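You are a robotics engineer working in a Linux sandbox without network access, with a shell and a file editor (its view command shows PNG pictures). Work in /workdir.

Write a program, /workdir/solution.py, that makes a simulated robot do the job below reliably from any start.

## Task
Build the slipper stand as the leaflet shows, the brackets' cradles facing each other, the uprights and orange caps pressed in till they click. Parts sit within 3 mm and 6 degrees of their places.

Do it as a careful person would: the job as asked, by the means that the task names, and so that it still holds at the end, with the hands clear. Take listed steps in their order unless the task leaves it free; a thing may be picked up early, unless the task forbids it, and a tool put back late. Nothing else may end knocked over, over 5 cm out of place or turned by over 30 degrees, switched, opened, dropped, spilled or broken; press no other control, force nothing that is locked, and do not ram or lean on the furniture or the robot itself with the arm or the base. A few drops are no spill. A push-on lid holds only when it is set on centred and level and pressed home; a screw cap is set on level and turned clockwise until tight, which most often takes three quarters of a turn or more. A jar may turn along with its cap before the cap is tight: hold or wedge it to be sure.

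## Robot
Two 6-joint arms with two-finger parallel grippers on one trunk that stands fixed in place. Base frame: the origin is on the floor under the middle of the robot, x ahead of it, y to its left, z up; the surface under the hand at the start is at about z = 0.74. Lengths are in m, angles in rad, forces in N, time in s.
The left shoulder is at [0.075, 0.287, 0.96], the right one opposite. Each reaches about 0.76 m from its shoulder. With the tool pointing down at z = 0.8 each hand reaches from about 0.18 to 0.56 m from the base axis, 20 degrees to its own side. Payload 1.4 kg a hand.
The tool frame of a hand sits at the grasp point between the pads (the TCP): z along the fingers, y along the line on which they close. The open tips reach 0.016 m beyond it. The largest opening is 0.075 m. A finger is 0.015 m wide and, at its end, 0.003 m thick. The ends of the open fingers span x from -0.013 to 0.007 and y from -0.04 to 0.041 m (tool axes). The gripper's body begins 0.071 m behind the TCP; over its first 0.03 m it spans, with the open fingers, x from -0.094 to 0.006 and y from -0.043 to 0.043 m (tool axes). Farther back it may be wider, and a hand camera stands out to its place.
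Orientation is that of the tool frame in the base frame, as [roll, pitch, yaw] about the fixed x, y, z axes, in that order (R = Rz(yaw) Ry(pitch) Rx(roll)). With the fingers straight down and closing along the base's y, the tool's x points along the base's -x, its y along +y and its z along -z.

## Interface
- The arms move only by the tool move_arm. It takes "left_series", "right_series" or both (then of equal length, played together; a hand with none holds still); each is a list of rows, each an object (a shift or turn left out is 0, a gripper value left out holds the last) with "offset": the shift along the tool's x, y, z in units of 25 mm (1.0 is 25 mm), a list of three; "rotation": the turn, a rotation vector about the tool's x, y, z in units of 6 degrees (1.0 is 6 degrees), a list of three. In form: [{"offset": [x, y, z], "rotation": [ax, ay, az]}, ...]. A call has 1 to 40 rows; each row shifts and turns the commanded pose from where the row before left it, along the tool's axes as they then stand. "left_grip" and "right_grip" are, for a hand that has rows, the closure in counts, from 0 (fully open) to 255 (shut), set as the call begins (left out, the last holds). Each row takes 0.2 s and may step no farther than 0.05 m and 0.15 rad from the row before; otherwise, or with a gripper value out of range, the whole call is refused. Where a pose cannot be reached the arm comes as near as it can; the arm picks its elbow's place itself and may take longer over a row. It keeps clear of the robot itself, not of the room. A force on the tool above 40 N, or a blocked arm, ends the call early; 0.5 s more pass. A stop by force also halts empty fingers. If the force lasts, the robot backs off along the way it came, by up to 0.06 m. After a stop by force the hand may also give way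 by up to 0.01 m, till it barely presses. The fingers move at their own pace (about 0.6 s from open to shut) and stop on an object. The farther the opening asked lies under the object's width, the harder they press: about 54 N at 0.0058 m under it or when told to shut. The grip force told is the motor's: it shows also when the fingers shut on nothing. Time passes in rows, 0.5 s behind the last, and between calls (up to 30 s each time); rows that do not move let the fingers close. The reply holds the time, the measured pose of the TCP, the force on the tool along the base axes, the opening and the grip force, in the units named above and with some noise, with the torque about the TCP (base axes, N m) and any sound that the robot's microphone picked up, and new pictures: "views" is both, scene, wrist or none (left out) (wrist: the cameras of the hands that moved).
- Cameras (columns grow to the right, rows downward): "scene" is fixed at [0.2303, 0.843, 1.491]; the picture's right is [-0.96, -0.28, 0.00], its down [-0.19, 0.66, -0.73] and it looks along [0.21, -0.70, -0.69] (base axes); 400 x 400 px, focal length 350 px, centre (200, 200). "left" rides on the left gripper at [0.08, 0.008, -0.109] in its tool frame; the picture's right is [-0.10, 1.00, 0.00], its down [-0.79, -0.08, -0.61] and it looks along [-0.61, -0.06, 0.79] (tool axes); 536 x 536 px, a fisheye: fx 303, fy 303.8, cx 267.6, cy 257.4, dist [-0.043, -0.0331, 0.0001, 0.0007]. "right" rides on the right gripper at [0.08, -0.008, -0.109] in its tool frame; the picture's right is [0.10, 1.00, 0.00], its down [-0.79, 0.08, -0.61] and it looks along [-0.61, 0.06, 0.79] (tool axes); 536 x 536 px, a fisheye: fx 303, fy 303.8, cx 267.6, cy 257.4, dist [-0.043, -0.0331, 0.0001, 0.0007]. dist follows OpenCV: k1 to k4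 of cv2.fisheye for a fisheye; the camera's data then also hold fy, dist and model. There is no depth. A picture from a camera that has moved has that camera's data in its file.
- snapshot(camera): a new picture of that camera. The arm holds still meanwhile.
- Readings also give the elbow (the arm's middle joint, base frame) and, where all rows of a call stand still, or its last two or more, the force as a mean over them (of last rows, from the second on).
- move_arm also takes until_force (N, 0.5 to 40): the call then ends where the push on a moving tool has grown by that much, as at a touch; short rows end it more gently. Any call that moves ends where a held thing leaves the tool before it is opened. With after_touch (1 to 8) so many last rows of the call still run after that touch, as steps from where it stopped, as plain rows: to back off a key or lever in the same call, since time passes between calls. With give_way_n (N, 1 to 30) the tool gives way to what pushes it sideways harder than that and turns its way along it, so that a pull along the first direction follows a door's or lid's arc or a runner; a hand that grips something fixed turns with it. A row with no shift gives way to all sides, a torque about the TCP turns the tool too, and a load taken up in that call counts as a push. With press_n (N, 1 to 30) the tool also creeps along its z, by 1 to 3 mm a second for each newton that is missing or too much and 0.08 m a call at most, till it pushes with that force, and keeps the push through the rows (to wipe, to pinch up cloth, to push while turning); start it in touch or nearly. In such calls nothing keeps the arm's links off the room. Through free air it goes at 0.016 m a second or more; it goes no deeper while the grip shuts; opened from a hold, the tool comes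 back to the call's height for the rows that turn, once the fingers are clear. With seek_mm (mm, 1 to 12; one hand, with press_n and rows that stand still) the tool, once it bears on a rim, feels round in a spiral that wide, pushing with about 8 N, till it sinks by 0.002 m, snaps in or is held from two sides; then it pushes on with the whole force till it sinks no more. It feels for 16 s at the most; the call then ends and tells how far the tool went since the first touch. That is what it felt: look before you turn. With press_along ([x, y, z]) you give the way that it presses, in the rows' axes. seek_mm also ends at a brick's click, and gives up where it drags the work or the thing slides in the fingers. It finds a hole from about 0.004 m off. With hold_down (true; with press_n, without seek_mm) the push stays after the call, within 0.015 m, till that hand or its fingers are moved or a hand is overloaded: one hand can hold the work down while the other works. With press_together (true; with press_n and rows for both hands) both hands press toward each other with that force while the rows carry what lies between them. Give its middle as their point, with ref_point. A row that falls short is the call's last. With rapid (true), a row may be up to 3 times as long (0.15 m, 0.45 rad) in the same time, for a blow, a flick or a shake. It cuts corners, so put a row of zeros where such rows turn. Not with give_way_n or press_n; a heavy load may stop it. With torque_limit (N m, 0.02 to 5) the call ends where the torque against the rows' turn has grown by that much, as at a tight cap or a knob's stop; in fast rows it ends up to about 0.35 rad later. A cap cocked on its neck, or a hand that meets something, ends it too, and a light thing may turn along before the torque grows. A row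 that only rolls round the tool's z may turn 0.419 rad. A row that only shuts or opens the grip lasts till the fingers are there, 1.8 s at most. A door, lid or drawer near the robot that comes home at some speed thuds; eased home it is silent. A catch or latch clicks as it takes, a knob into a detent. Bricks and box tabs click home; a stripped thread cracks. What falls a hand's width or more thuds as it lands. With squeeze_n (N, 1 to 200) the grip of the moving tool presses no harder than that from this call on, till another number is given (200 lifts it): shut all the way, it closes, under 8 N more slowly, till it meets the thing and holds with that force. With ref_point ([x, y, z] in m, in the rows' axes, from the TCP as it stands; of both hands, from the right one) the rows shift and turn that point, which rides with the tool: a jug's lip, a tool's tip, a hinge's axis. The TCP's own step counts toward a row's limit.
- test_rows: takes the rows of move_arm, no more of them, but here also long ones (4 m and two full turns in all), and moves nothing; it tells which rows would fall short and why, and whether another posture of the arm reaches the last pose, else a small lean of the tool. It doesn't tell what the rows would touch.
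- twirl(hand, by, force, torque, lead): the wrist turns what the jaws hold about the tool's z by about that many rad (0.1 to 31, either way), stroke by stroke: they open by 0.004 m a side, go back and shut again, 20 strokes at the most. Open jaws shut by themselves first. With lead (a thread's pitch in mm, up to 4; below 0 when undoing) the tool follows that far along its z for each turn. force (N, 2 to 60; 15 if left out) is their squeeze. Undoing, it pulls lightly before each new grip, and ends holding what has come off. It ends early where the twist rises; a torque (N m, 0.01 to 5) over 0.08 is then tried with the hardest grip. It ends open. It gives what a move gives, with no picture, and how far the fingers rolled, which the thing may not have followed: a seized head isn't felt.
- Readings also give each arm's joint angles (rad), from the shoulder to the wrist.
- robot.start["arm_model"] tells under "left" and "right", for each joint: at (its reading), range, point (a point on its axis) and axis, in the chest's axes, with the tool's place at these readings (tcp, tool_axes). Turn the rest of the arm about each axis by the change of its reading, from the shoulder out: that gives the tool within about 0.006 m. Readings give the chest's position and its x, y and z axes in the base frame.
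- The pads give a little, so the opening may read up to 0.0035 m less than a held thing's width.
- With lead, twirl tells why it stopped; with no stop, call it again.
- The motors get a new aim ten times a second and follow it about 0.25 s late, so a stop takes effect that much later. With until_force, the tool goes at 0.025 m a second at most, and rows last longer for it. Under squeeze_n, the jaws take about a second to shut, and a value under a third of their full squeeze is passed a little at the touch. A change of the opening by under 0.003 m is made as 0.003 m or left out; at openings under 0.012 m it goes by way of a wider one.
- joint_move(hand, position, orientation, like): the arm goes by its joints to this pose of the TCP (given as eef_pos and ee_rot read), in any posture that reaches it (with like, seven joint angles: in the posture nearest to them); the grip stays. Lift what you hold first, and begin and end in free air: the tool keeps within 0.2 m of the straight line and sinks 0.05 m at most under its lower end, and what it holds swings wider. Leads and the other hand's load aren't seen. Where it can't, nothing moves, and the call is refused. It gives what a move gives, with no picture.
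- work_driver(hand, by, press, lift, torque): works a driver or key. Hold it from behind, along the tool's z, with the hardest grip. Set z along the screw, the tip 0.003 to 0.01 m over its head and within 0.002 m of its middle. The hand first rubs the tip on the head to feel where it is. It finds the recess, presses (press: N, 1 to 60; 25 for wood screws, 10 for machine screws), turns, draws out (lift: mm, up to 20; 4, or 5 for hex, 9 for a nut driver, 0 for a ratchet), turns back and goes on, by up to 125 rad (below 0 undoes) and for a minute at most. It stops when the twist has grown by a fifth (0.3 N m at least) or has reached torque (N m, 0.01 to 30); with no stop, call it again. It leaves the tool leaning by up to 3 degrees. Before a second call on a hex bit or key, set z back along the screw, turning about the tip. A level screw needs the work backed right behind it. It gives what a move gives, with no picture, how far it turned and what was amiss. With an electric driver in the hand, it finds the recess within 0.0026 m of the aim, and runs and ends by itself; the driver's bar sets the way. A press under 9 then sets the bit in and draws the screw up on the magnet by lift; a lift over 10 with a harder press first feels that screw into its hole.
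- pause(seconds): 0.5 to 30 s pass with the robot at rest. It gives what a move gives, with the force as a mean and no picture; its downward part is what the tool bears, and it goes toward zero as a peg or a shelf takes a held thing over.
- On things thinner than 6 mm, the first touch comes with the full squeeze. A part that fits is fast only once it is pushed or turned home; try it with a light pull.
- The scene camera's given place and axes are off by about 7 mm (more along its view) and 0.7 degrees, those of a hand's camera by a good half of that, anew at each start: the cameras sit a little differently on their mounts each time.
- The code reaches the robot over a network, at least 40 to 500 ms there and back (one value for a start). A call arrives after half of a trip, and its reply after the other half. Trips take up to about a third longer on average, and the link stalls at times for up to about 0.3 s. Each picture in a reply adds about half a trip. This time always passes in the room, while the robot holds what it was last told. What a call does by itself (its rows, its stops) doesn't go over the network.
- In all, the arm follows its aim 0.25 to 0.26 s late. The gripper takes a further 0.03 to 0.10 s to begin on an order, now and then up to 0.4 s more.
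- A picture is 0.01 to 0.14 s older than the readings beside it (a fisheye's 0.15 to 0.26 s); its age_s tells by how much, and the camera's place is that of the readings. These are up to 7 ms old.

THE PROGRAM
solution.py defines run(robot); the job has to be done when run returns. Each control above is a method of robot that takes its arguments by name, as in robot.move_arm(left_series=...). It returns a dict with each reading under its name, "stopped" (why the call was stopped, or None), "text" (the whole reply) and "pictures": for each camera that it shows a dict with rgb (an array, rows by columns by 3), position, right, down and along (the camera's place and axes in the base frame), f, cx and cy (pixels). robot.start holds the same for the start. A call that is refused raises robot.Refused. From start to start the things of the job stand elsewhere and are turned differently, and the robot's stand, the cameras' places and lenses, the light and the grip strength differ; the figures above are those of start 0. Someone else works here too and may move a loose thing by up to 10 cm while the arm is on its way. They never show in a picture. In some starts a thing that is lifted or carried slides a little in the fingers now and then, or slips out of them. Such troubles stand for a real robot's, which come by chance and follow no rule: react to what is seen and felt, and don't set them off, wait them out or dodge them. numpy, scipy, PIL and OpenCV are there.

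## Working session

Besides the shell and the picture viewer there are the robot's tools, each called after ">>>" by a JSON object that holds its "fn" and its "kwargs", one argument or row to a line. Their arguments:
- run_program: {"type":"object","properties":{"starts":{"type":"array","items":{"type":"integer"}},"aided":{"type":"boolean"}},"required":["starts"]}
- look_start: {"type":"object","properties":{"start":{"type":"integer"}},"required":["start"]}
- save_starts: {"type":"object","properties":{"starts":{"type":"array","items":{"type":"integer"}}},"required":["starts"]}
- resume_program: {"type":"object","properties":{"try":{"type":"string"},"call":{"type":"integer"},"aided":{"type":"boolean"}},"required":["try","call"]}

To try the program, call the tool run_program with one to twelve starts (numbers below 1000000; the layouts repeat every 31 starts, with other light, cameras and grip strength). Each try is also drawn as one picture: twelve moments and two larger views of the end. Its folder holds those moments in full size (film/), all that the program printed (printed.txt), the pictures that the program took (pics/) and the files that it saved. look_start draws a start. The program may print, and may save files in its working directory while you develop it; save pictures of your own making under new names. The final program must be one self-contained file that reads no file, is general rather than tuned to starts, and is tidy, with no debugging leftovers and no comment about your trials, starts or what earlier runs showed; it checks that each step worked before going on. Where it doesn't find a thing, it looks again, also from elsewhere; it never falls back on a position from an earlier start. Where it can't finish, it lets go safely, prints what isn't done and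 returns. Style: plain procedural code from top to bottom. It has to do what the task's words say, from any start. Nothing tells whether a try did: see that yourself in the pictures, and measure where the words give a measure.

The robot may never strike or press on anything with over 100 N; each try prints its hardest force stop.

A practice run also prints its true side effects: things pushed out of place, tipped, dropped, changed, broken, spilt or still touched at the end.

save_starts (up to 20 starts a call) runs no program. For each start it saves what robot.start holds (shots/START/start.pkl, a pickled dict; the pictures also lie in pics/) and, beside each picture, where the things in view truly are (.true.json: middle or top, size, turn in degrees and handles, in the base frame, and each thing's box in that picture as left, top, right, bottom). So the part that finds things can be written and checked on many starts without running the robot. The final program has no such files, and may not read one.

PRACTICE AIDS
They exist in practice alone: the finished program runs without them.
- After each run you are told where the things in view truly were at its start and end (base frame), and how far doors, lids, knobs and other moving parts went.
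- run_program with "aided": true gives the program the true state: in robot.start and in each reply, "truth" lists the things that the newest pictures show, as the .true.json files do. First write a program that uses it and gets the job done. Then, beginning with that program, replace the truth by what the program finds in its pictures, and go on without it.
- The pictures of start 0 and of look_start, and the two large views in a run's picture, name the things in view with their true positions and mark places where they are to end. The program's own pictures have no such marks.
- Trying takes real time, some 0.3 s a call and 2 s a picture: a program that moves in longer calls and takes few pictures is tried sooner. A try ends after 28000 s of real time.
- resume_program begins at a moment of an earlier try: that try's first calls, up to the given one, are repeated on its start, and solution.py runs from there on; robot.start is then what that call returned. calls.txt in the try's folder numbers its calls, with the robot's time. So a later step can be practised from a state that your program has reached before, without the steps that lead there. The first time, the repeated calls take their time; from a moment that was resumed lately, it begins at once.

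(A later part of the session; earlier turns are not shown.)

```bash
cd /workdir && wc -l src/*.py dev/*.py | tail -60 && cat src/1_base.py src/2_shapes.py
```

```text
    55 dev/dbg.py
    14 dev/e1.py
    10 dev/e2.py
    46 dev/e3.py
     4 dev/ed.py
    42 dev/explore_lib.py
    67 dev/fit.py
    18 dev/fuse.py
    27 dev/hv.py
    36 dev/kin.py
    18 dev/lg.py
    86 dev/log.py
    25 dev/lr.py
    42 dev/model.py
    19 dev/mont.py
    20 dev/nud.py
    31 dev/nud2.py
    11 dev/nud3.py
    25 dev/nud4.py
    20 dev/play.py
    26 dev/play2.py
    31 dev/play3.py
    12 dev/pushes.py
    46 dev/rv.py
    16 dev/see.py
    26 dev/slides.py
    56 dev/smoke.py
     9 dev/st.py
    18 dev/t1.py
    31 dev/t2.py
    19 dev/t3.py
    27 dev/t4.py
    29 dev/t5.py
    23 dev/t5b.py
    14 dev/t6.py
    11 dev/t7.py
    24 dev/t8.py
    19 dev/t9.py
     9 dev/u1.py
     9 dev/u2.py
    17 dev/u3.py
    12 dev/u4.py
    19 dev/u5.py
    22 dev/util.py
   108 dev/vis.py
     8 dev/w1.py
    21 dev/w2.py
    20 dev/w3.py
    10 dev/w4.py
     9 dev/w5.py
    24 dev/w6.py
    17 dev/w7.py
    12 dev/w8.py
    21 dev/world.py
   107 dev/x1.py
   122 dev/x2.py
    22 dev/x3.py
    11 dev/y1.py
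    11 dev/zoom.py
  3430 total
"""Builds the slipper stand in the leaflet's order: uprights, brackets, rods, caps.

Places are given in the frame of the work board: the origin is the middle of its top, x points away
from the robot and z up. Poses are 4 x 4 matrices. Each hand fits the outlines of the known shapes to
its pictures, which tells it where it truly is and where the parts are.
"""
import cv2
import numpy as np
from numpy.linalg import inv, norm
from scipy.linalg import block_diag
from scipy.spatial import ConvexHull
from scipy.spatial.transform import Rotation

DEG = np.pi / 180
X, Y, Z = np.eye(3)
ARMS = {}
PARTS = []
RANDOM = np.random.default_rng(0)


# ---------------------------------------------------------------- poses

def pose(place=(0, 0, 0), turn=(0, 0, 0)):
    """Poses from places and rotation vectors."""
    place, turn = np.broadcast_arrays(np.asarray(place, float), np.asarray(turn, float))
    T = np.zeros(place.shape[:-1] + (4, 4))
    T[..., :3, :3] = Rotation.from_rotvec(turn.reshape(-1, 3).copy()).as_matrix().reshape(place.shape + (3,))
    T[..., :3, 3] = place
    T[..., 3, 3] = 1
    return T


def spin(axis, angle):
    return pose(turn=np.multiply.outer(angle, axis))


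def twist(six):
    return pose(six[..., :3], six[..., 3:])


def untwist(T):
    turn = Rotation.from_matrix(T[..., :3, :3].reshape(-1, 3, 3)).as_rotvec()
    return np.concatenate([T[..., :3, 3], turn.reshape(T.shape[:-2] + (3,))], -1)


def carry(T, points):
    return np.asarray(points) @ np.swapaxes(T[..., :3, :3], -1, -2) + T[..., None, :3, 3]


def unit(v):
    return v / (norm(v, axis=-1, keepdims=True) + 1e-12)


def first(row):
    return row[0]


def grid(*ranges):
    return np.stack(np.meshgrid(*ranges, indexing='ij'), -1).reshape(-1, len(ranges))


# ---------------------------------------------------------------- shapes

UNKNOWN, DARK, WOOD, TABLE, METAL, ORANGE, PEG, HAND, CLOTH, HOLE = range(10)
BLACK = (DARK, HAND, CLOTH)
STAND_X, HALF_DEPTH, HALF_WIDTH = 0.03, 0.095, 0.15
SOCKET_TOP, CLOTH_TOP, TABLE_TOP = 0.0465, 0.0363, -0.012
CRADLES = np.array([0.063, 0.021, -0.021, -0.063])
HOLDERS = grid([0.035, 0.115], [-0.345, -0.405])
CUPS = grid([-0.125], [-0.225, -0.285, -0.345, -0.405])
FORKS = 0.221 + 0.055 * np.arange(4)


def solid(corners, stuff, outlined=True):
    """A convex body: its corners, its face planes and its edges with the two faces that meet there."""
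    corners = np.asarray(corners, float)
    hull = ConvexHull(corners)
    planes, face = np.unique(np.round(hull.equations, 6) + 0.0, axis=0, return_inverse=True)
    face = face.ravel()
    edges = [(tri[k - 1], tri[k - 2], face[i], face[beside[k]])
             for i, (tri, beside) in enumerate(zip(hull.simplices, hull.neighbors))
             for k in range(3) if face[i] < face[beside[k]]]
    middle = (corners.min(0) + corners.max(0)) / 2
    return dict(corners=corners, planes=planes, edges=np.array(edges), middle=middle,
                radius=norm(corners - middle, axis=1).max(), stuff=stuff, outlined=outlined)


def box(xs, ys, zs, stuff, outlined=True):
    return solid(grid(xs, ys, zs), stuff, outlined)


def lathe(profile, stuff, at=np.eye(4), sides=16):
    """A body of revolution about z, from (radius, z) pairs."""
    angle = np.arange(sides) * 2 * np.pi / sides
    ring = np.c_[np.cos(angle), np.sin(angle), 0 * angle] * (1 + (np.pi / sides) ** 2 / 6)
    return solid(carry(at, np.vstack([r * ring + z * Z for r, z in profile])), stuff)


def cylinder(radius, z0, z1, stuff, at=np.eye(4)):
    return lathe([(radius, z0), (radius, z1)], stuff, at)


def hollow(radius, bore, z0, z1, stuff, x, y):
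    """An upright sleeve with the mouth of its bore on top."""
    at = pose((x, y, 0))
    return [cylinder(radius, z0, z1, stuff, at), cylinder(bore, z1 - 0.002, z1 + 0.00002, HOLE, at)]


def board_shape():
    """The table, and the board with the parts' holders."""
    shape = [box((-0.1695, 0.1695), (-0.44, 0.44), (TABLE_TOP, 0), WOOD),
             box((-0.21, 0.25), (-0.58, 0.54), (-0.04, TABLE_TOP), TABLE, False)]
    for x, y in HOLDERS:
        shape += hollow(0.0116, 0.0062, 0, 0.0195, PEG, x, y)
    for x, y in CUPS:
        shape += hollow(0.0086, 0.0057, 0, 0.011, PEG, x, y)
    return shape + [box((x - 0.004, x + 0.004), (y + d - 0.002, y + d + 0.002), (0, 0.018), PEG, False)
                    for x, y, d in grid((-0.1, 0.1), FORKS, (-0.0085, 0.0085))]


def bottom_shape():
    """The origin lies in the middle, on the board."""
    shape = [box((-HALF_DEPTH, HALF_DEPTH), (-0.12, 0.12), (0.034, CLOTH_TOP), CLOTH, False)]
    for side in (-1, 1):
        along, y = pose((side * HALF_DEPTH, 0, 0.0325), X * np.pi / 2), side * HALF_WIDTH
        shape += [cylinder(0.0059, -0.139, 0.139, METAL, along), cylinder(0.007, -0.12, 0.12, CLOTH, along),
                  box((-0.085, 0.085), (y - 0.0076, y + 0.0076), (0.022, 0.039), DARK)]
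        for end in (-1, 1):
            shape += hollow(0.0117, 0.0071, 0, SOCKET_TOP, DARK, end * HALF_DEPTH, y)
    return shape


def bracket_shape():
    """Long along x, the cradles open toward -y, the origin in the middle of the underside."""
    shape = [box((-0.085, 0.085), (0.0045, 0.0088), (0.004, 0.031), DARK),
             box((-0.084, 0.084), (-0.0126, 0.0088), (0.004, 0.0157), DARK)]
    shape += [box((x + side * 0.0067, x + side * 0.0104), (-0.0128, 0.0088), (0.0157, 0.031), DARK)
              for x, side in grid(CRADLES, (-1, 1))]
    for end in (-1, 1):
        shape += hollow(0.0117, 0.007, 0, 0.0405, DARK, end * HALF_DEPTH, 0)
    return shape


# A finger's cross-sections: z, x from and to, inner and outer face.
FINGER = np.array([(0.0143, -0.0057, 0.0065, 0, 0.0027), (-0.012, -0.0285, 0.0064, 0.0007, 0.0075),
                   (-0.0507, -0.059, 0.0072, 0.0029, 0.0227), (-0.064, -0.067, 0.0072, 0.0029, 0.0229)])


def finger_shape(side):
    rings = [[(x1, side * inner, z), (x1, side * outer, z), (x0, side * inner, z), (x0, side * min(outer, 0.006), z)]
             for z, x0, x1, inner, outer in FINGER]
    return [solid(rings[0] + rings[1], HAND), solid(rings[1] + rings[2] + rings[3], HAND)]


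BOARD = board_shape()
FINGERS = {side: finger_shape(side) for side in (-1, 1)}
PALM = [box((-0.094, 0.012), (-0.062, 0.062), (-0.3, -0.06), HAND, False)]
SHAPES = {'bottom': bottom_shape(),
          'tube': [cylinder(0.0065, -0.052, 0.075, METAL), cylinder(0.0056, -0.075, -0.051, METAL)],
          'rod': [cylinder(0.0059, -0.153, 0.153, METAL)],
          'bracket': bracket_shape(),
          'cap': [lathe([(0.0117, -0.0047), (0.0117, 0.0057), (0.008, 0.008)], ORANGE, sides=20),
                  cylinder(0.005, -0.0155, -0.004, ORANGE)]}
# The point of a part that goes into its seat first, how deep it goes, and the ways in which the part can rest.
TIPS = {'tube': -0.075 * Z, 'bracket': 0 * Z, 'rod': -0.153 * Z, 'cap': -0.0155 * Z}
ENDS = {'tube': np.outer((-0.075, 0.02), Z), 'bracket': np.outer((-HALF_DEPTH, HALF_DEPTH), X),
        'rod': np.outer((-0.153, 0.153), Z), 'cap': np.outer((-0.0155, 0.008), Z)}
HALF_LENGTHS = {'tube': 0.075, 'bracket': 0.107, 'rod': 0.153, 'cap': 0.008}
DEPTHS = {'tube': 0.0205, 'bracket': 0.0202, 'rod': 0.0153, 'cap': 0.0108}
BRACKET_Z = SOCKET_TOP - DEPTHS['tube'] + 0.15 - DEPTHS['bracket']
RESTS = {kind: [pose(height * Z, axis * angle * DEG) for height, angle in rests] for kind, axis, rests in (
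    ('tube', Y, [(0.0065, 90), (0.075, 0)]), ('rod', Y, [(0.006, 90)]),
    ('bracket', X, [(0, 0), (0.0117, -90), (0.0126, 90), (0.0405, 180)]),
    ('cap', Y, [(0.0155, 0), (0.0117, 90), (0.008, 180), (0.0126, 55)]))}
```

```bash
cd /workdir && cat src/3_sight.py
```

```text
# ---------------------------------------------------------------- sight

def new_view(picture):
    axes = np.c_[picture['right'], picture['down'], picture['along']]
    return dict(rgb=picture['rgb'].astype(np.float32), dist=picture.get('dist'),
                focal=np.array([picture['f'], picture.get('fy', picture['f'])]),
                centre=np.array([picture['cx'], picture['cy']]), hand=[],
                camera=pose(picture['position'], Rotation.from_matrix(axes).as_rotvec()))


def bulge(view, angle):
    return 1 + np.polyval(np.r_[view['dist'][::-1], 0], np.minimum(angle, 1.25) ** 2)


def project(view, points):
    """Pixels of points in the camera's frame."""
    if view['dist'] is None:
        return view['centre'] + view['focal'] * points[..., :2] / np.maximum(points[..., 2:], 1e-3)
    off = norm(points[..., :2], axis=-1, keepdims=True) + 1e-12
    angle = np.arctan2(off, points[..., 2:])
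    return view['centre'] + view['focal'] * points[..., :2] * angle * bulge(view, angle) / off


def rays(view, pixels):
    flat = (pixels - view['centre']) / view['focal']
    angle = seen = norm(flat, axis=-1, keepdims=True)
    for _ in range(6):
        angle = seen / bulge(view, angle)
    return np.concatenate([np.sin(angle) * unit(flat), np.cos(angle)], -1)


def in_picture(view, pixels, margin=5):
    inside = ((pixels > margin) & (pixels < np.array(view['rgb'].shape[1::-1]) - 1 - margin)).all(-1)
    return inside & (norm(pixels - view['centre'], axis=-1) < 0.955 * view['focal'][0] - margin)


def sample(image, pixels):
    flat = pixels.reshape(-1, 2).astype(np.float32)
    padded = np.vstack([flat, np.zeros((4096 - len(flat) % 4096, 2), np.float32)]).reshape(-1, 4096, 2)
    values = cv2.remap(image, padded, None, cv2.INTER_LINEAR, borderMode=cv2.BORDER_REPLICATE)
    return values.reshape((-1,) + image.shape[2:])[:len(flat)].reshape(pixels.shape[:-1] + image.shape[2:])


def cast(bodies, eye, ways):
    """How far rays from the eye get, and the stuff and the number of the body that they meet."""
    depth, stuff, which = np.full(len(ways), 9.0), np.zeros(len(ways), int), np.full(len(ways), -1)
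    for k, (shape, T) in enumerate(bodies):
        origin, local = (eye - T[:3, 3]) @ T[:3, :3], ways @ T[:3, :3]
        for s in shape:
            to = s['middle'] - origin
            gap = to @ to - s['radius'] ** 2
            near = np.flatnonzero(local @ to > (np.sqrt(gap) if gap > 0 else -9))
            height = s['planes'][:, :3] @ origin + s['planes'][:, 3]
            front = height > 0
            if len(near) and front.any():
                closing = -local[near] @ s['planes'][:, :3].T
                enter = (height[front] / np.maximum(closing[:, front], 1e-9)).max(1)
                leave = (height[~front] / np.minimum(closing[:, ~front], -1e-9)).min(1, initial=9)
                hit = (enter < leave) & (enter < depth[near])
                depth[near[hit]], stuff[near[hit]], which[near[hit]] = enter[hit], s['stuff'], k
    return depth, stuff, which


def outline(shape, T, eye, spacing):
    """Rows of place, outward direction and stuff, spaced by an angle along the outlines as the eye sees them."""
    origin, rows = (eye - T[:3, 3]) @ T[:3, :3], [np.zeros((0, 7))]
    for s in shape:
        front = s['planes'][:, :3] @ origin + s['planes'][:, 3] > 0
        edges = s['edges'][front[s['edges'][:, 2]] != front[s['edges'][:, 3]]]
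        if not s['outlined'] or not len(edges):
            continue
        a, b = s['corners'][edges[:, 0]] - origin, s['corners'][edges[:, 1]] - origin
        span = np.r_[0, np.cumsum(norm(unit(a) - unit(b), axis=1))]
        along = np.interp(np.arange(spacing / 2, span[-1], spacing), span, np.arange(len(span)))
        e, share = along.astype(int), along[:, None] % 1
        share = share * norm(a[e], axis=1)[:, None] / (
            share * norm(a[e], axis=1)[:, None] + (1 - share) * norm(b[e], axis=1)[:, None])
        out = unit(np.cross(a, b))
        out *= np.sign(out @ (origin - s['middle']))[:, None]
        rows.append(np.c_[carry(T, origin + a[e] + share * (b - a)[e]), out[e] @ T[:3, :3].T,
                          np.full(len(e), s['stuff'])])
    return np.vstack(rows)


def expected_edges(view, bodies, use):
    """The visible outline points of the bodies numbered in use at which the stuff changes."""
    eye, to_camera = view['camera'][:3, 3], inv(view['camera'])
    rows = [outline(*bodies[k], eye, 4 / view['focal'][0]) for k in use]
    rows = np.c_[np.vstack(rows), np.repeat(use, [len(r) for r in rows])]
    rows = rows[in_picture(view, project(view, carry(to_camera, rows[:, :3])))]
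    way = unit(rows[:, :3] - eye)
    probes = [unit(way + step / view['focal'][0] * rows[:, 3:6]) for step in (0.5, 3, -0.5, -2)]
    depth, stuff, which = (a.reshape(4, -1) for a in cast(bodies, eye, np.vstack(probes)))
    far = norm(rows[:, :3] - eye, axis=1)
    keep = ((depth[0] > far - 0.003) & (depth[2] > far - 0.012) & (which[2] == rows[:, 7]) & (stuff[2] == rows[:, 6])
            & (stuff[0] == stuff[1]) & (stuff[2] == stuff[3]) & (stuff[0] != stuff[2])
            & ~(np.isin(stuff[0], BLACK + (HOLE,)) & np.isin(stuff[2], BLACK)) & ((stuff[0] != HAND) | (stuff[2] == ORANGE)))
    points, out, way = rows[keep, :3], rows[keep, 3:6], way[keep]
    pixels = project(view, carry(to_camera, points))
    along, across = (project(view, carry(to_camera, points + 1e-5 * d)) - pixels for d in (np.cross(way, out), out))
    normal = unit(along[:, ::-1] * (1, -1))
    gain = (across * normal).sum(1)[:, None] / 1e-5
    return dict(points=points, pixels=pixels, normal=normal * np.sign(gain), slope=out * np.abs(gain),
                body=which[2, keep], inner=stuff[2, keep], outer=stuff[0, keep])


def tones(rgb):
    """Log brightness, warmth (wood) and redness (the caps)."""
    total = rgb.sum(-1) + 40
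    return np.log(total), (rgb[..., 0] - rgb[..., 2]) / total, (rgb[..., 0] - rgb[..., 1]) / total


def find_edges(view, edges, reach):
    """For each expected point the outward offset in pixels of an edge of the right kind, its weight, and
    how much brighter its outside is."""
    steps = np.arange(-reach - 3, reach + 3.01, 0.5)
    lines = edges['pixels'][:, None] + steps[:, None] * edges['normal'][:, None]
    beside = edges['normal'][:, None, ::-1] * (1, -1)
    colour = sum(sample(view['rgb'], lines + k * beside) for k in (-1, 0, 1)) / 3
    sides = edges['inner'][:, None], edges['outer'][:, None]
    orange, hole, dark, wood, metal = ([np.isin(s, kinds) for s in sides]
                                       for kinds in (ORANGE, HOLE, BLACK, (WOOD, PEG), METAL))
    total = colour.sum(2, keepdims=True) + 40
    signal = np.where((metal[0] & wood[1])[..., None], colour / total * total.mean(1, keepdims=True) * 2, colour)
    rise = norm(signal[:, 4:] + signal[:, 3:-1] - signal[:, 1:-3] - signal[:, :-4], axis=2)[:, 3:-3] / 3
    inside, outside, steps = tones(colour[:, :-10]), tones(colour[:, 10:]), steps[5:-5]
    light, warm, red = (b - a for a, b in zip(inside, outside))
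    kind = np.select(orange + hole + dark + [wood[0] & wood[1]] + wood,
                     [-red / 0.08, red / 0.08, light / 0.4, -light / 0.4, light / 0.6, -light / 0.6,
                      1.5 * np.abs(light), -warm / 0.06, warm / 0.06], np.abs(light) / 0.4)
    weight = np.clip(kind, 0, 1) * np.minimum(1, rise / (0.01 * np.exp(np.maximum(inside[0], outside[0])) + 2))
    peak = np.zeros(rise.shape, bool)
    peak[:, 1:-1] = (rise[:, 1:-1] >= rise[:, :-2]) & (rise[:, 1:-1] > rise[:, 2:])
    strongest = (rise * (weight > 0.3)).max(1, keepdims=True) + 1e-6
    score = weight * peak * np.sqrt(np.minimum(rise / strongest, 1)) * np.exp(-0.5 * (steps / reach) ** 2)
    row, k = np.arange(len(score)), np.clip(score.argmax(1), 1, len(steps) - 2)
    curve = np.minimum(rise[row, k - 1] - 2 * rise[row, k] + rise[row, k + 1], -1e-6)
    offset = steps[k] + 0.25 * np.clip((rise[row, k - 1] - rise[row, k + 1]) / curve, -1, 1)
    return offset, weight[row, k] * (score[row, k] > 0.25), np.tanh(light[row, k])


def shifted(pivot, six):
    return pivot @ twist(six) @ inv(pivot)


def fit(views, bodies, use, groups, reaches):
    """Moves groups of bodies till the outlines of the bodies in use lie on the pictures' edges.

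    A group is its members' numbers, a pivot and the covariance of a twist about that; later groups ride on
    earlier ones. Bright areas may look larger than they are, and bare metal thicker or thinner. Returns the
    twists, the first one's new covariance, and for each body how many outline points were expected and found."""
    size = 6 * len(groups)
    shift = np.zeros(size + len(groups) + 1)
    prior = block_diag(*[inv(doubt) for _, _, doubt in groups], np.eye(len(groups)) / 0.0003 ** 2, 4)
    for reach in reaches:
        moved, twists, rows = list(bodies), shift[:size].reshape(-1, 6), []
        for (members, pivot, _), six in list(zip(groups, twists))[::-1]:
            moved = [(s, shifted(pivot, six) @ T if k in members else T) for k, (s, T) in enumerate(moved)]
        for view in views:
            edges = expected_edges(view, moved + view['hand'], use)
            rows.append((edges['points'], edges['slope'], edges['body'], edges['inner'], *find_edges(view, edges, reach)))
        points, slopes, body, stuff, offset, weight, glare = (np.concatenate(column) for column in zip(*rows))
        columns, swells = [], []
        for (members, pivot, _), six in zip(groups, twists):
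            slope = slopes @ pivot[:3, :3] * np.isin(body, members)[:, None]
            columns += [slope, np.cross(carry(inv(pivot), points) - six[:3], slope)]
            swells.append(norm(slope, axis=1) * (stuff == METAL))
        J = np.column_stack(columns + swells + [glare])
        wanted = offset + J[:, :size] @ shift[:size]
        for width in reach / np.array([1, 2, 3, 4, 4]):
            w = 0.25 * weight / (1 + ((wanted - J @ shift) / max(width, 0.7)) ** 2) ** 2
            information = J.T @ (w[:, None] * J) + prior
            shift = np.linalg.solve(information, J.T @ (w * wanted))
    found = (np.abs(wanted - J @ shift) < 1) & (weight > 0)
    return (shift[:size].reshape(-1, 6), inv(information)[:6, :6],
            np.bincount(body, minlength=len(bodies)), np.bincount(body, found, len(bodies)))


def spread(*sigmas):
    """A covariance from three or one sigmas for the place in mm, and three or one for the turn in degrees."""
    return np.diag(np.r_[np.broadcast_to(sigmas[0], 3) / 1000, np.broadcast_to(sigmas[1], 3) * DEG] ** 2)


def likeness(view, hidden):
    """Pictures of how dark and how wooden each pixel looks, weighted by, and with, a third that is 0 where hidden."""
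    light, warm, _ = tones(view['rgb'])
    level = np.exp(light - np.percentile(light[~hidden], 80))
    dark, wood = np.clip((0.55 - level) / 0.25, 0, 1), np.clip(warm / 0.1, 0, 1) * np.clip((level - 0.3) / 0.25, 0, 1)
    return (np.dstack([dark, wood, np.ones_like(dark)]) * ~hidden[..., None]).astype(np.float32)


def agreement(image, pixels, stuff):
    """For each set of pixels, the correlation of a likeness picture with the stuff expected there."""
    values = sample(image, pixels)
    weight = values[..., 2:] * ((pixels > 0) & (pixels < image.shape[0] - 1)).all(-1, keepdims=True)
    total = weight.sum(1, keepdims=True) + 1e-6
    seen = values[..., :2] / np.maximum(values[..., 2:], 1e-3)
    wanted = np.c_[np.isin(stuff, (DARK, CLOTH)), np.isin(stuff, (WOOD, PEG, ORANGE))]
    a, b = (v - (v * weight).sum(1, keepdims=True) / total for v in (seen, wanted))
    return ((a * b * weight).sum(1) / np.sqrt((a * a * weight).sum(1) * (b * b * weight).sum(1) + 25)).mean(1)
```

```bash
cd /workdir && cat src/4_arm.py src/5_look.py
```

```text
# ---------------------------------------------------------------- arms

JOINTS = [0, 1, 3, 4, 5, 6]
AXES = np.array([Z, Y, Y, Y, X, Z])
UPRIGHT = np.array([0, 0, 0, 0, 0, np.pi / 2, 0])
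FRICTION = np.array([9, 26, 19, 23, 18, 13]) / 1000
PLAY = np.array([3.1, 0.5, 0, 0.3, 1.3, 0.7]) / 1000
JERK = np.array([1.5, 2, 2.7, 3, 1.8, 1.8]) / 1000
SUBSETS = grid(*[(0, 1)] * 6)
STIFFNESS = np.array([80, 80, 80, 10, 10, 10])
BACKLASH = np.array([2, 3, 3, 4, 4, 4]) / 1000
FIRST_DOUBT = np.diag(np.r_[0.018, 0.018, 0.008, 0.01, 0.01, 0.025, 0.015, 0.012, 0.012, 0.045, 0.025, 0.04,
                            0.0025, 0.0025, 0.005, [0.006] * 3, BACKLASH] ** 2)
FULL_OPENING = 0.075


def read_pose(reply, hand):
    return pose(reply[hand + '_eef_pos'], Rotation.from_euler('xyz', reply[hand + '_ee_rot']).as_rotvec())


def new_arm(robot, hand):
    """An arm's state. Its joint angles count from the posture in which it points straight up.

    errors holds how the truth differs from the readings: the base's pose, the joints' zeros, the
    camera's mount and the joints' backlash of the moment."""
    start, model = robot.start, robot.start['arm_model'][hand]
    chest = np.eye(4)
    chest[:3] = np.c_[np.transpose(start['chest axes']), start['chest position']]
    T, points, signs = chest, [], []
    for j, axis in zip(JOINTS, AXES):
        point, way = np.array(model['point'][j]), unit(np.array(model['axis'][j]))
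        points.append(carry(T, [point])[0])
        signs.append(np.sign(T[:3, :3] @ way @ axis))
        T = T @ pose(point) @ spin(way, UPRIGHT[j] - model['at'][j]) @ pose(-point)
    points[0][2] = points[1][2]
    points[4] = points[5] = np.array([points[3][0], points[3][1], points[4][2]])
    links = np.diff(np.vstack([[0, 0, 0], *points, carry(T, [model['tcp']])]), axis=0)
    links[1:, 1] = 0
    tool = read_pose(start, hand)
    arm = dict(robot=robot, hand=hand, links=links, signs=signs, board=np.eye(4), command=tool, held=None, parked=False,
               limits=np.sort((np.array(model['range']) - UPRIGHT[:, None])[JOINTS] * np.c_[signs], axis=1),
               mount=inv(tool) @ new_view(start['pictures'][hand])['camera'], errors=np.zeros(24),
               doubt=FIRST_DOUBT, located=False, lag=np.array([-FRICTION, FRICTION]), sense=np.zeros(6), grip=0,
               mount_checks=0, heard='')
    arm['q'] = arm['aim'] = joints(arm, tool)
    take_reply(arm, start)
    return arm


def frames(arm, q):
    """The frames of the six joints and the tool as the readings have them, in the base frame."""
    out = [np.eye(4)]
    for j, axis in enumerate(AXES):
        out.append(out[-1] @ pose(arm['links'][j], q[..., j, None] * axis))
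    return out[1:] + [out[-1] @ pose(arm['links'][6])]


def joints(arm, T):
    """The inverse of frames."""
    links = arm['links']
    wrist = T[..., :3, 3] - T[..., :3, :3] @ links[6] - links[0]
    swing = np.arctan2(wrist[..., 1], wrist[..., 0])
    R = spin(Z, -swing) @ T
    pitch = np.arctan2(R[..., 0, 2], R[..., 2, 2]) % (2 * np.pi)
    out = norm(wrist[..., :2], axis=-1) - links[1, 0] - links[4, 2] * np.sin(pitch)
    up = wrist[..., 2] - links[4, 2] * np.cos(pitch)
    a, b = norm(links[2]), norm(links[3])
    bend = np.arccos(np.clip((out ** 2 + up ** 2 - a * a - b * b) / (2 * a * b), -1, 1))
    shoulder = np.arctan2(out, up) - np.arctan2(b * np.sin(bend), a + b * np.cos(bend))
    elbow = bend - np.arctan2(links[3, 0], links[3, 2])
    return np.stack([swing, shoulder, elbow, pitch - shoulder - elbow, -np.arcsin(np.clip(R[..., 1, 2], -1, 1)),
                     np.arctan2(R[..., 1, 0], R[..., 1, 1])], -1)


def base_of(arm, errors=None):
    """The base frame's true pose on the board."""
    return twist((arm['errors'] if errors is None else errors)[..., :6]) @ inv(arm['board'])


def true_frames(arm, q, errors=None):
    errors = arm['errors'] if errors is None else errors
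    return [base_of(arm, errors) @ T for T in frames(arm, q + errors[..., 6:12] + errors[..., 18:])]


def tool_of(arm, q=None):
    return true_frames(arm, arm['q'] if q is None else q)[6]


def joints_for(arm, T):
    """The readings at which the tool truly has this pose."""
    return joints(arm, inv(base_of(arm)) @ T) - arm['errors'][6:12] - arm['errors'][18:]


def camera_of(arm, q, errors=None):
    errors = arm['errors'] if errors is None else errors
    return true_frames(arm, q, errors)[6] @ arm['mount'] @ twist(errors[..., 12:18])


def jacobian(arm, q, point):
    F = np.array(true_frames(arm, q)[:6])
    axes = np.einsum('jab,jb->ja', F[:, :3, :3], AXES)
    return np.c_[np.cross(axes, point - F[:, :3, 3]), axes].T


def learn(arm, measure, shift, before, after):
    """Takes a measured twist of a pose that depends on the arm's errors into these errors."""
    now = measure(arm['errors'])
    J = untwist(inv(now) @ measure(arm['errors'] + 1e-5 * np.eye(24))).T / 1e-5
    gain = arm['doubt'] @ J.T @ inv(before)
    for _ in range(3):
        arm['errors'] = arm['errors'] + gain @ untwist(inv(measure(arm['errors'])) @ now @ twist(shift))
    arm['doubt'] = arm['doubt'] - gain @ (before - after) @ gain.T


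def doubt_of(arm, measure, doubt):
    J = untwist(inv(measure(arm['errors'])) @ measure(arm['errors'] + 1e-5 * np.eye(24))).T / 1e-5
    return J @ doubt @ J.T


def heard_in(reply):
    return ' '.join(line for line in reply['text'].splitlines() if 'heard' in line)


def read_joints(arm, reply):
    """The motors' angles that agree best with the pose and the joint angles in the reply."""
    q = joints(arm, read_pose(reply, arm['hand']))
    told = (np.array(reply[arm['hand'] + '_joint angles']) - UPRIGHT)[JOINTS] * arm['signs']
    J = jacobian(arm, q, tool_of(arm, q)[:3, 3]) * np.c_[[3, 3, 3, 1, 1, 1]]
    return q + np.linalg.solve(J.T @ J + np.eye(6), told - q)


def take_reply(arm, reply):
    """Notes the readings. The links trail the motors a little, and what was known of the backlash fades on the way."""
    hand, arm['motors'] = arm['hand'], read_joints(arm, reply)
    lag = (arm['aim'] - arm['motors']) * (not reply['stopped'])
    q = arm['motors'] - PLAY * np.tanh(lag / 0.005) - 0.05 * np.clip(lag, -0.15, 0.15)
    kept = np.r_[np.ones(18), np.full(6, np.exp(-norm(q - arm['q']) / 0.4))]
    arm.update(q=q, errors=arm['errors'] * kept, width=reply[hand + '_grip_width'], stopped=reply['stopped'],
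               doubt=arm['doubt'] * np.outer(kept, kept) + np.diag(np.pad(BACKLASH, (18, 0)) ** 2 * (1 - kept ** 2)),
               force=np.array(reply[hand + '_ft_force']), text=reply['text'], heard=arm['heard'] + heard_in(reply))


def resync(arm):
    """Makes the commanded pose a known one again after a call that ended early."""
    T = frames(arm, arm['motors'])[6]
    arm.update(command=T, aim=arm['motors'])
    if 'is now the measured one' not in arm['text']:
        take_reply(arm, arm['robot'].joint_move(hand=arm['hand'], position=T[:3, 3].tolist(),
                                                orientation=Rotation.from_matrix(T[:3, :3]).as_euler('xyz').tolist()))


def send(arm, aims, opening=None):
    """Commands a series of joint angles, one or more rows each, and the fingers' opening."""
    hand, series = arm['hand'], [arm['aim']]
    for aim in aims:
        step = untwist(inv(frames(arm, series[-1])[6]) @ frames(arm, aim)[6])
        count = int(max(norm(step[:3]) / 0.045, norm(step[3:]) / 0.14)) + 1
        series += list(np.linspace(series[-1], aim, count + 1)[1:])
    if opening is not None:
        arm['grip'] = int(round(255 * (1 - np.clip(opening / FULL_OPENING, 0, 1))))
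    for k in range(1, len(series), 40):
        poses = frames(arm, np.array(series[k:k + 40]))[6]
        steps = untwist(inv(np.concatenate([[arm['command']], poses[:-1]])) @ poses)
        rows = [{'offset': (s[:3] / 0.025).tolist(), 'rotation': (s[3:] / (6 * DEG)).tolist()} for s in steps]
        reply = arm['robot'].move_arm(**{hand + '_series': rows, hand + '_grip': arm['grip']})
        arm.update(command=poses[-1], aim=series[k + len(poses) - 1], parked=False)
        take_reply(arm, reply)
        if arm['stopped'] or 'out of reach' in arm['text']:
            resync(arm)
            return False
    return True


def lag_of(arm, sense):
    """How far the command has to lead joints that move in this sense (-1 to 1)."""
    return arm['lag'].mean(0) + sense * (arm['lag'][1] - arm['lag'][0]) / 2


def follow(arm, path, opening=None):
    """Moves through joint angles, leading each joint by its friction, which it learns on the way."""
    aims, last, run = [], arm['q'], np.zeros(6)
    for q in path:
        arm['sense'] = np.clip(arm['sense'] + (q - last) / 0.003, -1, 1)
        run = np.where(run * (q - last) < 0, 0, run) + q - last
        aims.append(q + lag_of(arm, arm['sense']))
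        last = q
    if not send(arm, aims + aims[-1:], opening):
        return False
    lag = arm['aim'] - arm['q']
    for j in np.flatnonzero((np.abs(run) > 0.02) & (np.abs(lag) < 2 * FRICTION + 0.01)):
        arm['lag'][int(run[j] > 0), j] += 0.5 * (lag[j] - arm['lag'][int(run[j] > 0), j])
    return True


def eased(corners, counts):
    """Rows along a broken line in joint space that start and end gently; counts are the legs' lengths in rows."""
    marks = np.r_[0, np.cumsum(counts) + 1e-6 * np.arange(1, len(counts) + 1)]
    t = np.linspace(0, 1, int(np.ceil(1.3 * marks[-1])) + 2)[1:]
    t = (t - 0.6 * np.sin(2 * np.pi * t) / (2 * np.pi)) * marks[-1]
    return np.array([np.interp(t, marks, column) for column in np.transpose(corners)]).T


def glide(arm, goal, pace=0.012, opening=None):
    """Moves the tool in a straight line, by about pace a row."""
    now = tool_of(arm)
    step = untwist(inv(now) @ goal)
    count = max(norm(step[:3]) / pace, norm(step[3:]) / (4 * pace))
    return follow(arm, joints_for(arm, now @ twist(eased([np.zeros(6), step], [count]))), opening)


def miss_of(arm, goal, point):
    """How far a point on the tool is from where it would be with the tool at the goal, and the turn that is missing."""
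    now = tool_of(arm)
    return np.r_[(carry(goal, [point]) - carry(now, [point]))[0], untwist(goal @ inv(now))[3:]]


def nudge(arm, miss, point, slack):
    """One small correction. Each joint that moves adds a jerk of its own, so only those that pay take part."""
    J = jacobian(arm, arm['q'], carry(tool_of(arm), [point])[0]) / slack[:, None]
    some = J * SUBSETS[:, None]
    steps = np.linalg.solve(np.swapaxes(some, 1, 2) @ some + 40 ** 2 * np.eye(6), (miss / slack @ some)[..., None])[..., 0]
    jerks = (JERK * np.where(steps * arm['sense'] < 0, 1.3, 1) * SUBSETS + 0.15 * np.abs(steps)) * norm(J, axis=0)
    step = steps[(((steps @ J.T - miss / slack) ** 2 + 0.5 * jerks ** 2).sum(1)[1:]).argmin() + 1]
    sense, lag = np.sign(step), arm['aim'] - arm['q']
    lead = np.where(sense * lag > 0.75 * sense * lag_of(arm, sense), lag, 0.85 * lag_of(arm, sense))
    arm['sense'] = np.where(sense == 0, arm['sense'], sense)
    return send(arm, [np.where(sense == 0, arm['aim'], arm['q'] + step + lead)])


def settle(arm, goal, point, slack, tries=6):
    """Corrects the tool's pose by the readings till it is within the slack (place of the point, turn)."""
    for _ in range(tries):
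        miss = miss_of(arm, goal, point)
        if (np.abs(miss) < slack).all():
            return True
        nudge(arm, miss, point, slack)
    return (np.abs(miss_of(arm, goal, point)) < 2 * slack).all()


# ---------------------------------------------------------------- looking

def scene_picture(reply):
    """The scene camera's view, and its likeness picture without the arms."""
    view = new_view(reply['pictures']['scene'])
    hidden = np.zeros(view['rgb'].shape[:2], np.uint8)
    for arm in ARMS.values():
        F = frames(arm, arm['q'])
        line = [F[1][:3, 3], F[2][:3, 3], F[3][:3, 3], F[4][:3, 3], F[6][:3, 3] - 0.03 * F[6][:3, 2]]
        for point in carry(inv(view['camera']), np.vstack([np.linspace(a, b, 8) for a, b in zip(line, line[1:])])):
            if point[2] > 0.1:
                radius = int(0.065 * view['focal'][0] / point[2])
                cv2.circle(hidden, project(view, point).astype(int).tolist(), radius, 1, -1)
    return view, likeness(view, hidden > 0)


def find_board(view, image):
    """The board's pose in the base frame, from the scene camera, and how well it agrees with the picture."""
    best = np.array([0.45, 0.06, 0])
    for step, counts, blur in ((0.02, (9, 12, 3), 3), (0.005, (4, 4, 4), 1.5)):
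        eye = carry(inv(pose((best[0], best[1], 0.752), Z * best[2])), [view['camera'][:3, 3]])[0]
        ways = unit(grid(np.arange(-0.2, 0.22, 0.018), np.arange(-0.48, 0.5, 0.018), [0]) - eye)
        depth, stuff, _ = cast([(BOARD, np.eye(4)), (SHAPES['bottom'], pose(STAND_X * X))], eye, ways)
        tries = best + grid(*(np.arange(-n, n + 1) for n in counts)) * (step, step, 3 * step)
        boards = pose(tries * (1, 1, 0) + 0.752 * Z, tries * Z)
        pixels = project(view, carry(inv(view['camera']) @ boards, eye + np.minimum(depth, 1.5)[:, None] * ways))
        scores = agreement(cv2.GaussianBlur(image, (0, 0), blur), pixels, stuff)
        best = tries[scores.argmax()]
    return boards[scores.argmax()], scores.max()


def new_part(kind, T=None):
    """A part has a pose (None while it is lost) or an arm that holds it. What stands on the bottom rides with it.
    A fresh part has been made sure of; a firm one sits in a holder and serves as a landmark."""
    PARTS.append(dict(kind=kind, number=len(PARTS) + 1, pose=T, arm=None, hold=None, taken=None, rides=kind == 'bottom',
                      done=kind == 'bottom', fresh=T is not None, firm=T is not None, clicked=False, seen=(0, 0),
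                      last=np.array([0, -0.33, 0]), searches=0, presses=0, stops=[]))


def place_of(part):
    return part['pose'] if part['arm'] is None else tool_of(part['arm']) @ part['hold']


def hand_bodies(arm):
    T = tool_of(arm)
    return [(FINGERS[side], T @ pose(Y * side * arm['width'] / 2)) for side in (-1, 1)] + [(PALM, T)]


def known_bodies():
    """The board and the parts by their numbers; lost ones have no shape."""
    return [(BOARD, np.eye(4))] + [([], np.eye(4)) if p['pose'] is None else (SHAPES[p['kind']], place_of(p))
                                   for p in PARTS]


def measure_mount(arm, view):
    """Learns from the outlines of the fingers how the camera sits on the hand."""
    def mount(errors):
        return twist(errors[..., 12:18])

    view['camera'], doubt = camera_of(arm, arm['q']), doubt_of(arm, mount, arm['doubt'])
    reaches = (20, 14, 10, 6, 4, 3) if doubt[2, 2] > 0.002 ** 2 else (6, 4, 3)
    twists, after, _, found = fit([view], hand_bodies(arm), [0, 1], [([0, 1, 2], view['camera'], doubt)], reaches)
    if found.sum() > 60:
        learn(arm, mount, untwist(inv(twist(twists[0]))), doubt, after)
        arm['mount_checks'] += 1


def rough_match(view, bodies, own, doubt):
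    """The twist of the bodies about the camera with which the picture's dark and wooden areas agree best."""
    pixels = grid(np.arange(4, 536, 7.), np.arange(4, 536, 7.))
    ways, camera = rays(view, pixels), view['camera']
    hidden = (cast(own, camera[:3, 3], ways @ camera[:3, :3].T)[1] > 0) | ~in_picture(view, pixels)
    hidden = cv2.dilate(hidden.reshape(76, 76).T.astype(np.uint8), np.ones((3, 3), np.uint8))
    image = likeness(view, cv2.resize(hidden, view['rgb'].shape[1::-1], interpolation=cv2.INTER_NEAREST) > 0)
    best, scatter = np.zeros(6), doubt
    for blur in (6, 4, 2.5, 1.5):
        eye, blurred = camera @ inv(twist(best)), cv2.GaussianBlur(image, (0, 0), blur)
        ways = rays(view, RANDOM.uniform(0, 536, (2500, 2))) @ eye[:3, :3].T
        depth, stuff, _ = cast(bodies, eye[:3, 3], ways)
        points, stuff = carry(inv(camera), eye[:3, 3] + depth[:, None] * ways)[stuff > 0], stuff[stuff > 0]
        for _ in range(3):
            tries = RANDOM.multivariate_normal(best, scatter, 120)
            scores = agreement(blurred, project(view, carry(twist(tries), points)), stuff)
            elite = tries[np.argsort(scores - 0.001 * (tries @ inv(doubt) * tries).sum(1))[-20:]]
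            best, scatter = elite.mean(0), 0.3 * scatter + 1.1 * np.cov(elite.T)
    return best


def leeway(part):
    """The pivot and the covariance of the small moves that a part may have made. A held one may sag."""
    if part['arm'] is not None:
        tool = tool_of(part['arm'])
        lever, down = norm((place_of(part) - tool)[:2, 3]), tool[2, :3] * (1, 0, 1)
        doubt = spread((0.5, 0.8, 0.5), (0.6, 0.25 + 12 * lever + (part['kind'] == 'bracket'), 0.6))
        return tool, doubt + np.pad(np.outer(down, down), (0, 3)) * 0.0015 ** 2
    T = part['pose']
    if part['kind'] == 'bottom':
        return T, spread((0.5, 0.5, 0.01), (0.003, 0.003, 0.15))
    if part['kind'] == 'tube' and T[2, 2] > 0.9:
        return pose(T[:3, 3] - 0.065 * T[:3, 2]), spread(0.6, (0.7, 0.7, 0.01))
    if part['kind'] == 'rod' and (part['rides'] or part['firm']):
        return pose(T[:3, 3]), spread((1, 1, 0.3), (0.1, 0.1, 0.3))
    return pose(T[:3, 3]), spread(1.5, 1) if part['rides'] else spread((3, 3, 0.5), (0.5, 0.5, 2))


def tried(part, T, pivot, doubt, views, reaches):
    """Fits a part to the views from a pose. Returns a score, the new pose, and the outline points expected and found."""
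    bodies, number = known_bodies(), part['number']
    bodies[number] = SHAPES[part['kind']], T
    twists, _, count, found = fit(views, bodies, [number], [([number], pivot, doubt)], reaches)
    T = shifted(pivot, twists[0]) @ T
    corners = carry(T, np.vstack([s['corners'] for s in SHAPES[part['kind']]]))
    sunk = -clearance(np.pad(corners, ((0, 0), (0, 1)))[None], [(BOARD[:1] + ROOM[:1], np.eye(4))])[0][0]
    return found[number] - (0.55 + 100 * max(sunk - 0.002, 0)) * count[number], T, (count[number], found[number])


def is_missing(part):
    count, found = part['seen']
    return count > 12 and found < 0.5 * count


def locate(arm, view, watched=()):
    """Finds where the camera truly is, and with it the stand, the watched parts and what the hand holds.

    Till the picture agrees well with what is known, it searches ever wider."""
    def camera(errors):
        return camera_of(arm, arm['q'], errors)

    if arm['held'] is not None:
        arm['held']['hold'] = arm['held']['taken']
    view['camera'], view['hand'], bodies = camera(arm['errors']), hand_bodies(arm), known_bodies()
    world = [0] + [p['number'] for p in PARTS if p['arm'] is None]
    known = [0] + [p['number'] for p in PARTS if p['firm']]
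    watched = [p for p in PARTS if p['arm'] is arm or any(p is w for w in watched) and p['pose'] is not None]
    groups = [([p['number'] for p in PARTS if p['rides']], *leeway(PARTS[0]))]
    groups += [([p['number']], *leeway(p)) for p in watched]
    use = sorted(set(known + [p['number'] for p in watched]))
    new, best = not arm['located'], (0,)
    for scale, enough in ((1, 0.9), (3, 0.78), (4, 0.72), (5, 0.7), (10, 0))[2 * new:]:
        widened = arm['doubt'] + (scale - 1) ** 2 / 250 * FIRST_DOUBT * (np.arange(24) < 12)
        doubt, rough = doubt_of(arm, camera, widened), np.zeros(6)
        if scale > 3:
            own = [b for k, b in enumerate(bodies) if k not in world] + view['hand']
            rough = rough_match(view, [bodies[k] for k in world], own, doubt)
        turn = shifted(view['camera'], rough)
        moved = [(s, turn @ T if k in world else T) for k, (s, T) in enumerate(bodies)]
        pivots = [(members, turn @ pivot if members[0] in world else pivot, c * (scale ** 2 if members[0] == 1 else 1))
                  for members, pivot, c in groups]
        twists, after, count, found = fit([view], moved, use, [(world, view['camera'], doubt)] + pivots,
                                          (16, 12, 9, 7, 5, 3, 2.5)[0 if scale in (3, 5) else 3:])
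        share = found[known].sum() / max(count[known].sum(), 80)
        if share > best[0] + 0.01 * scale:
            best = share, widened, twist(twists[0]) @ twist(rough), doubt, after, twists[1:], count, found
        if best[0] > enough:
            break
    view['share'] = best[0]
    if best[0] < (0.68 if new else 0.55):
        return False
    _, arm['doubt'], move, doubt, after, twists, count, found = best
    learn(arm, camera, untwist(inv(move)), doubt, after)
    view['camera'], view['hand'], arm['located'] = camera(arm['errors']), hand_bodies(arm), True
    for (members, pivot, _), six in list(zip(groups, twists))[::-1]:
        for part in (PARTS[k - 1] for k in members):
            part['seen'] = count[part['number']], found[part['number']]
            if found[members].sum() > 0.45 * count[members].sum():
                key, move = ('pose', shifted(pivot, six)) if part['arm'] is None else ('hold', twist(six))
                part[key] = move @ part[key]
    return True


def look(arm, *watched):
    view = new_view(arm['robot'].snapshot(camera=arm['hand'])['pictures'][arm['hand']])
    arm['doubt'] = arm['doubt'] + np.diag(np.pad(BACKLASH, (18, 0)) ** 2 / 4)
    if arm['held'] is None and arm['mount_checks'] < 3 and arm['width'] < 0.04:
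        measure_mount(arm, view)
    view['sure'] = locate(arm, view, watched)
    return view
```

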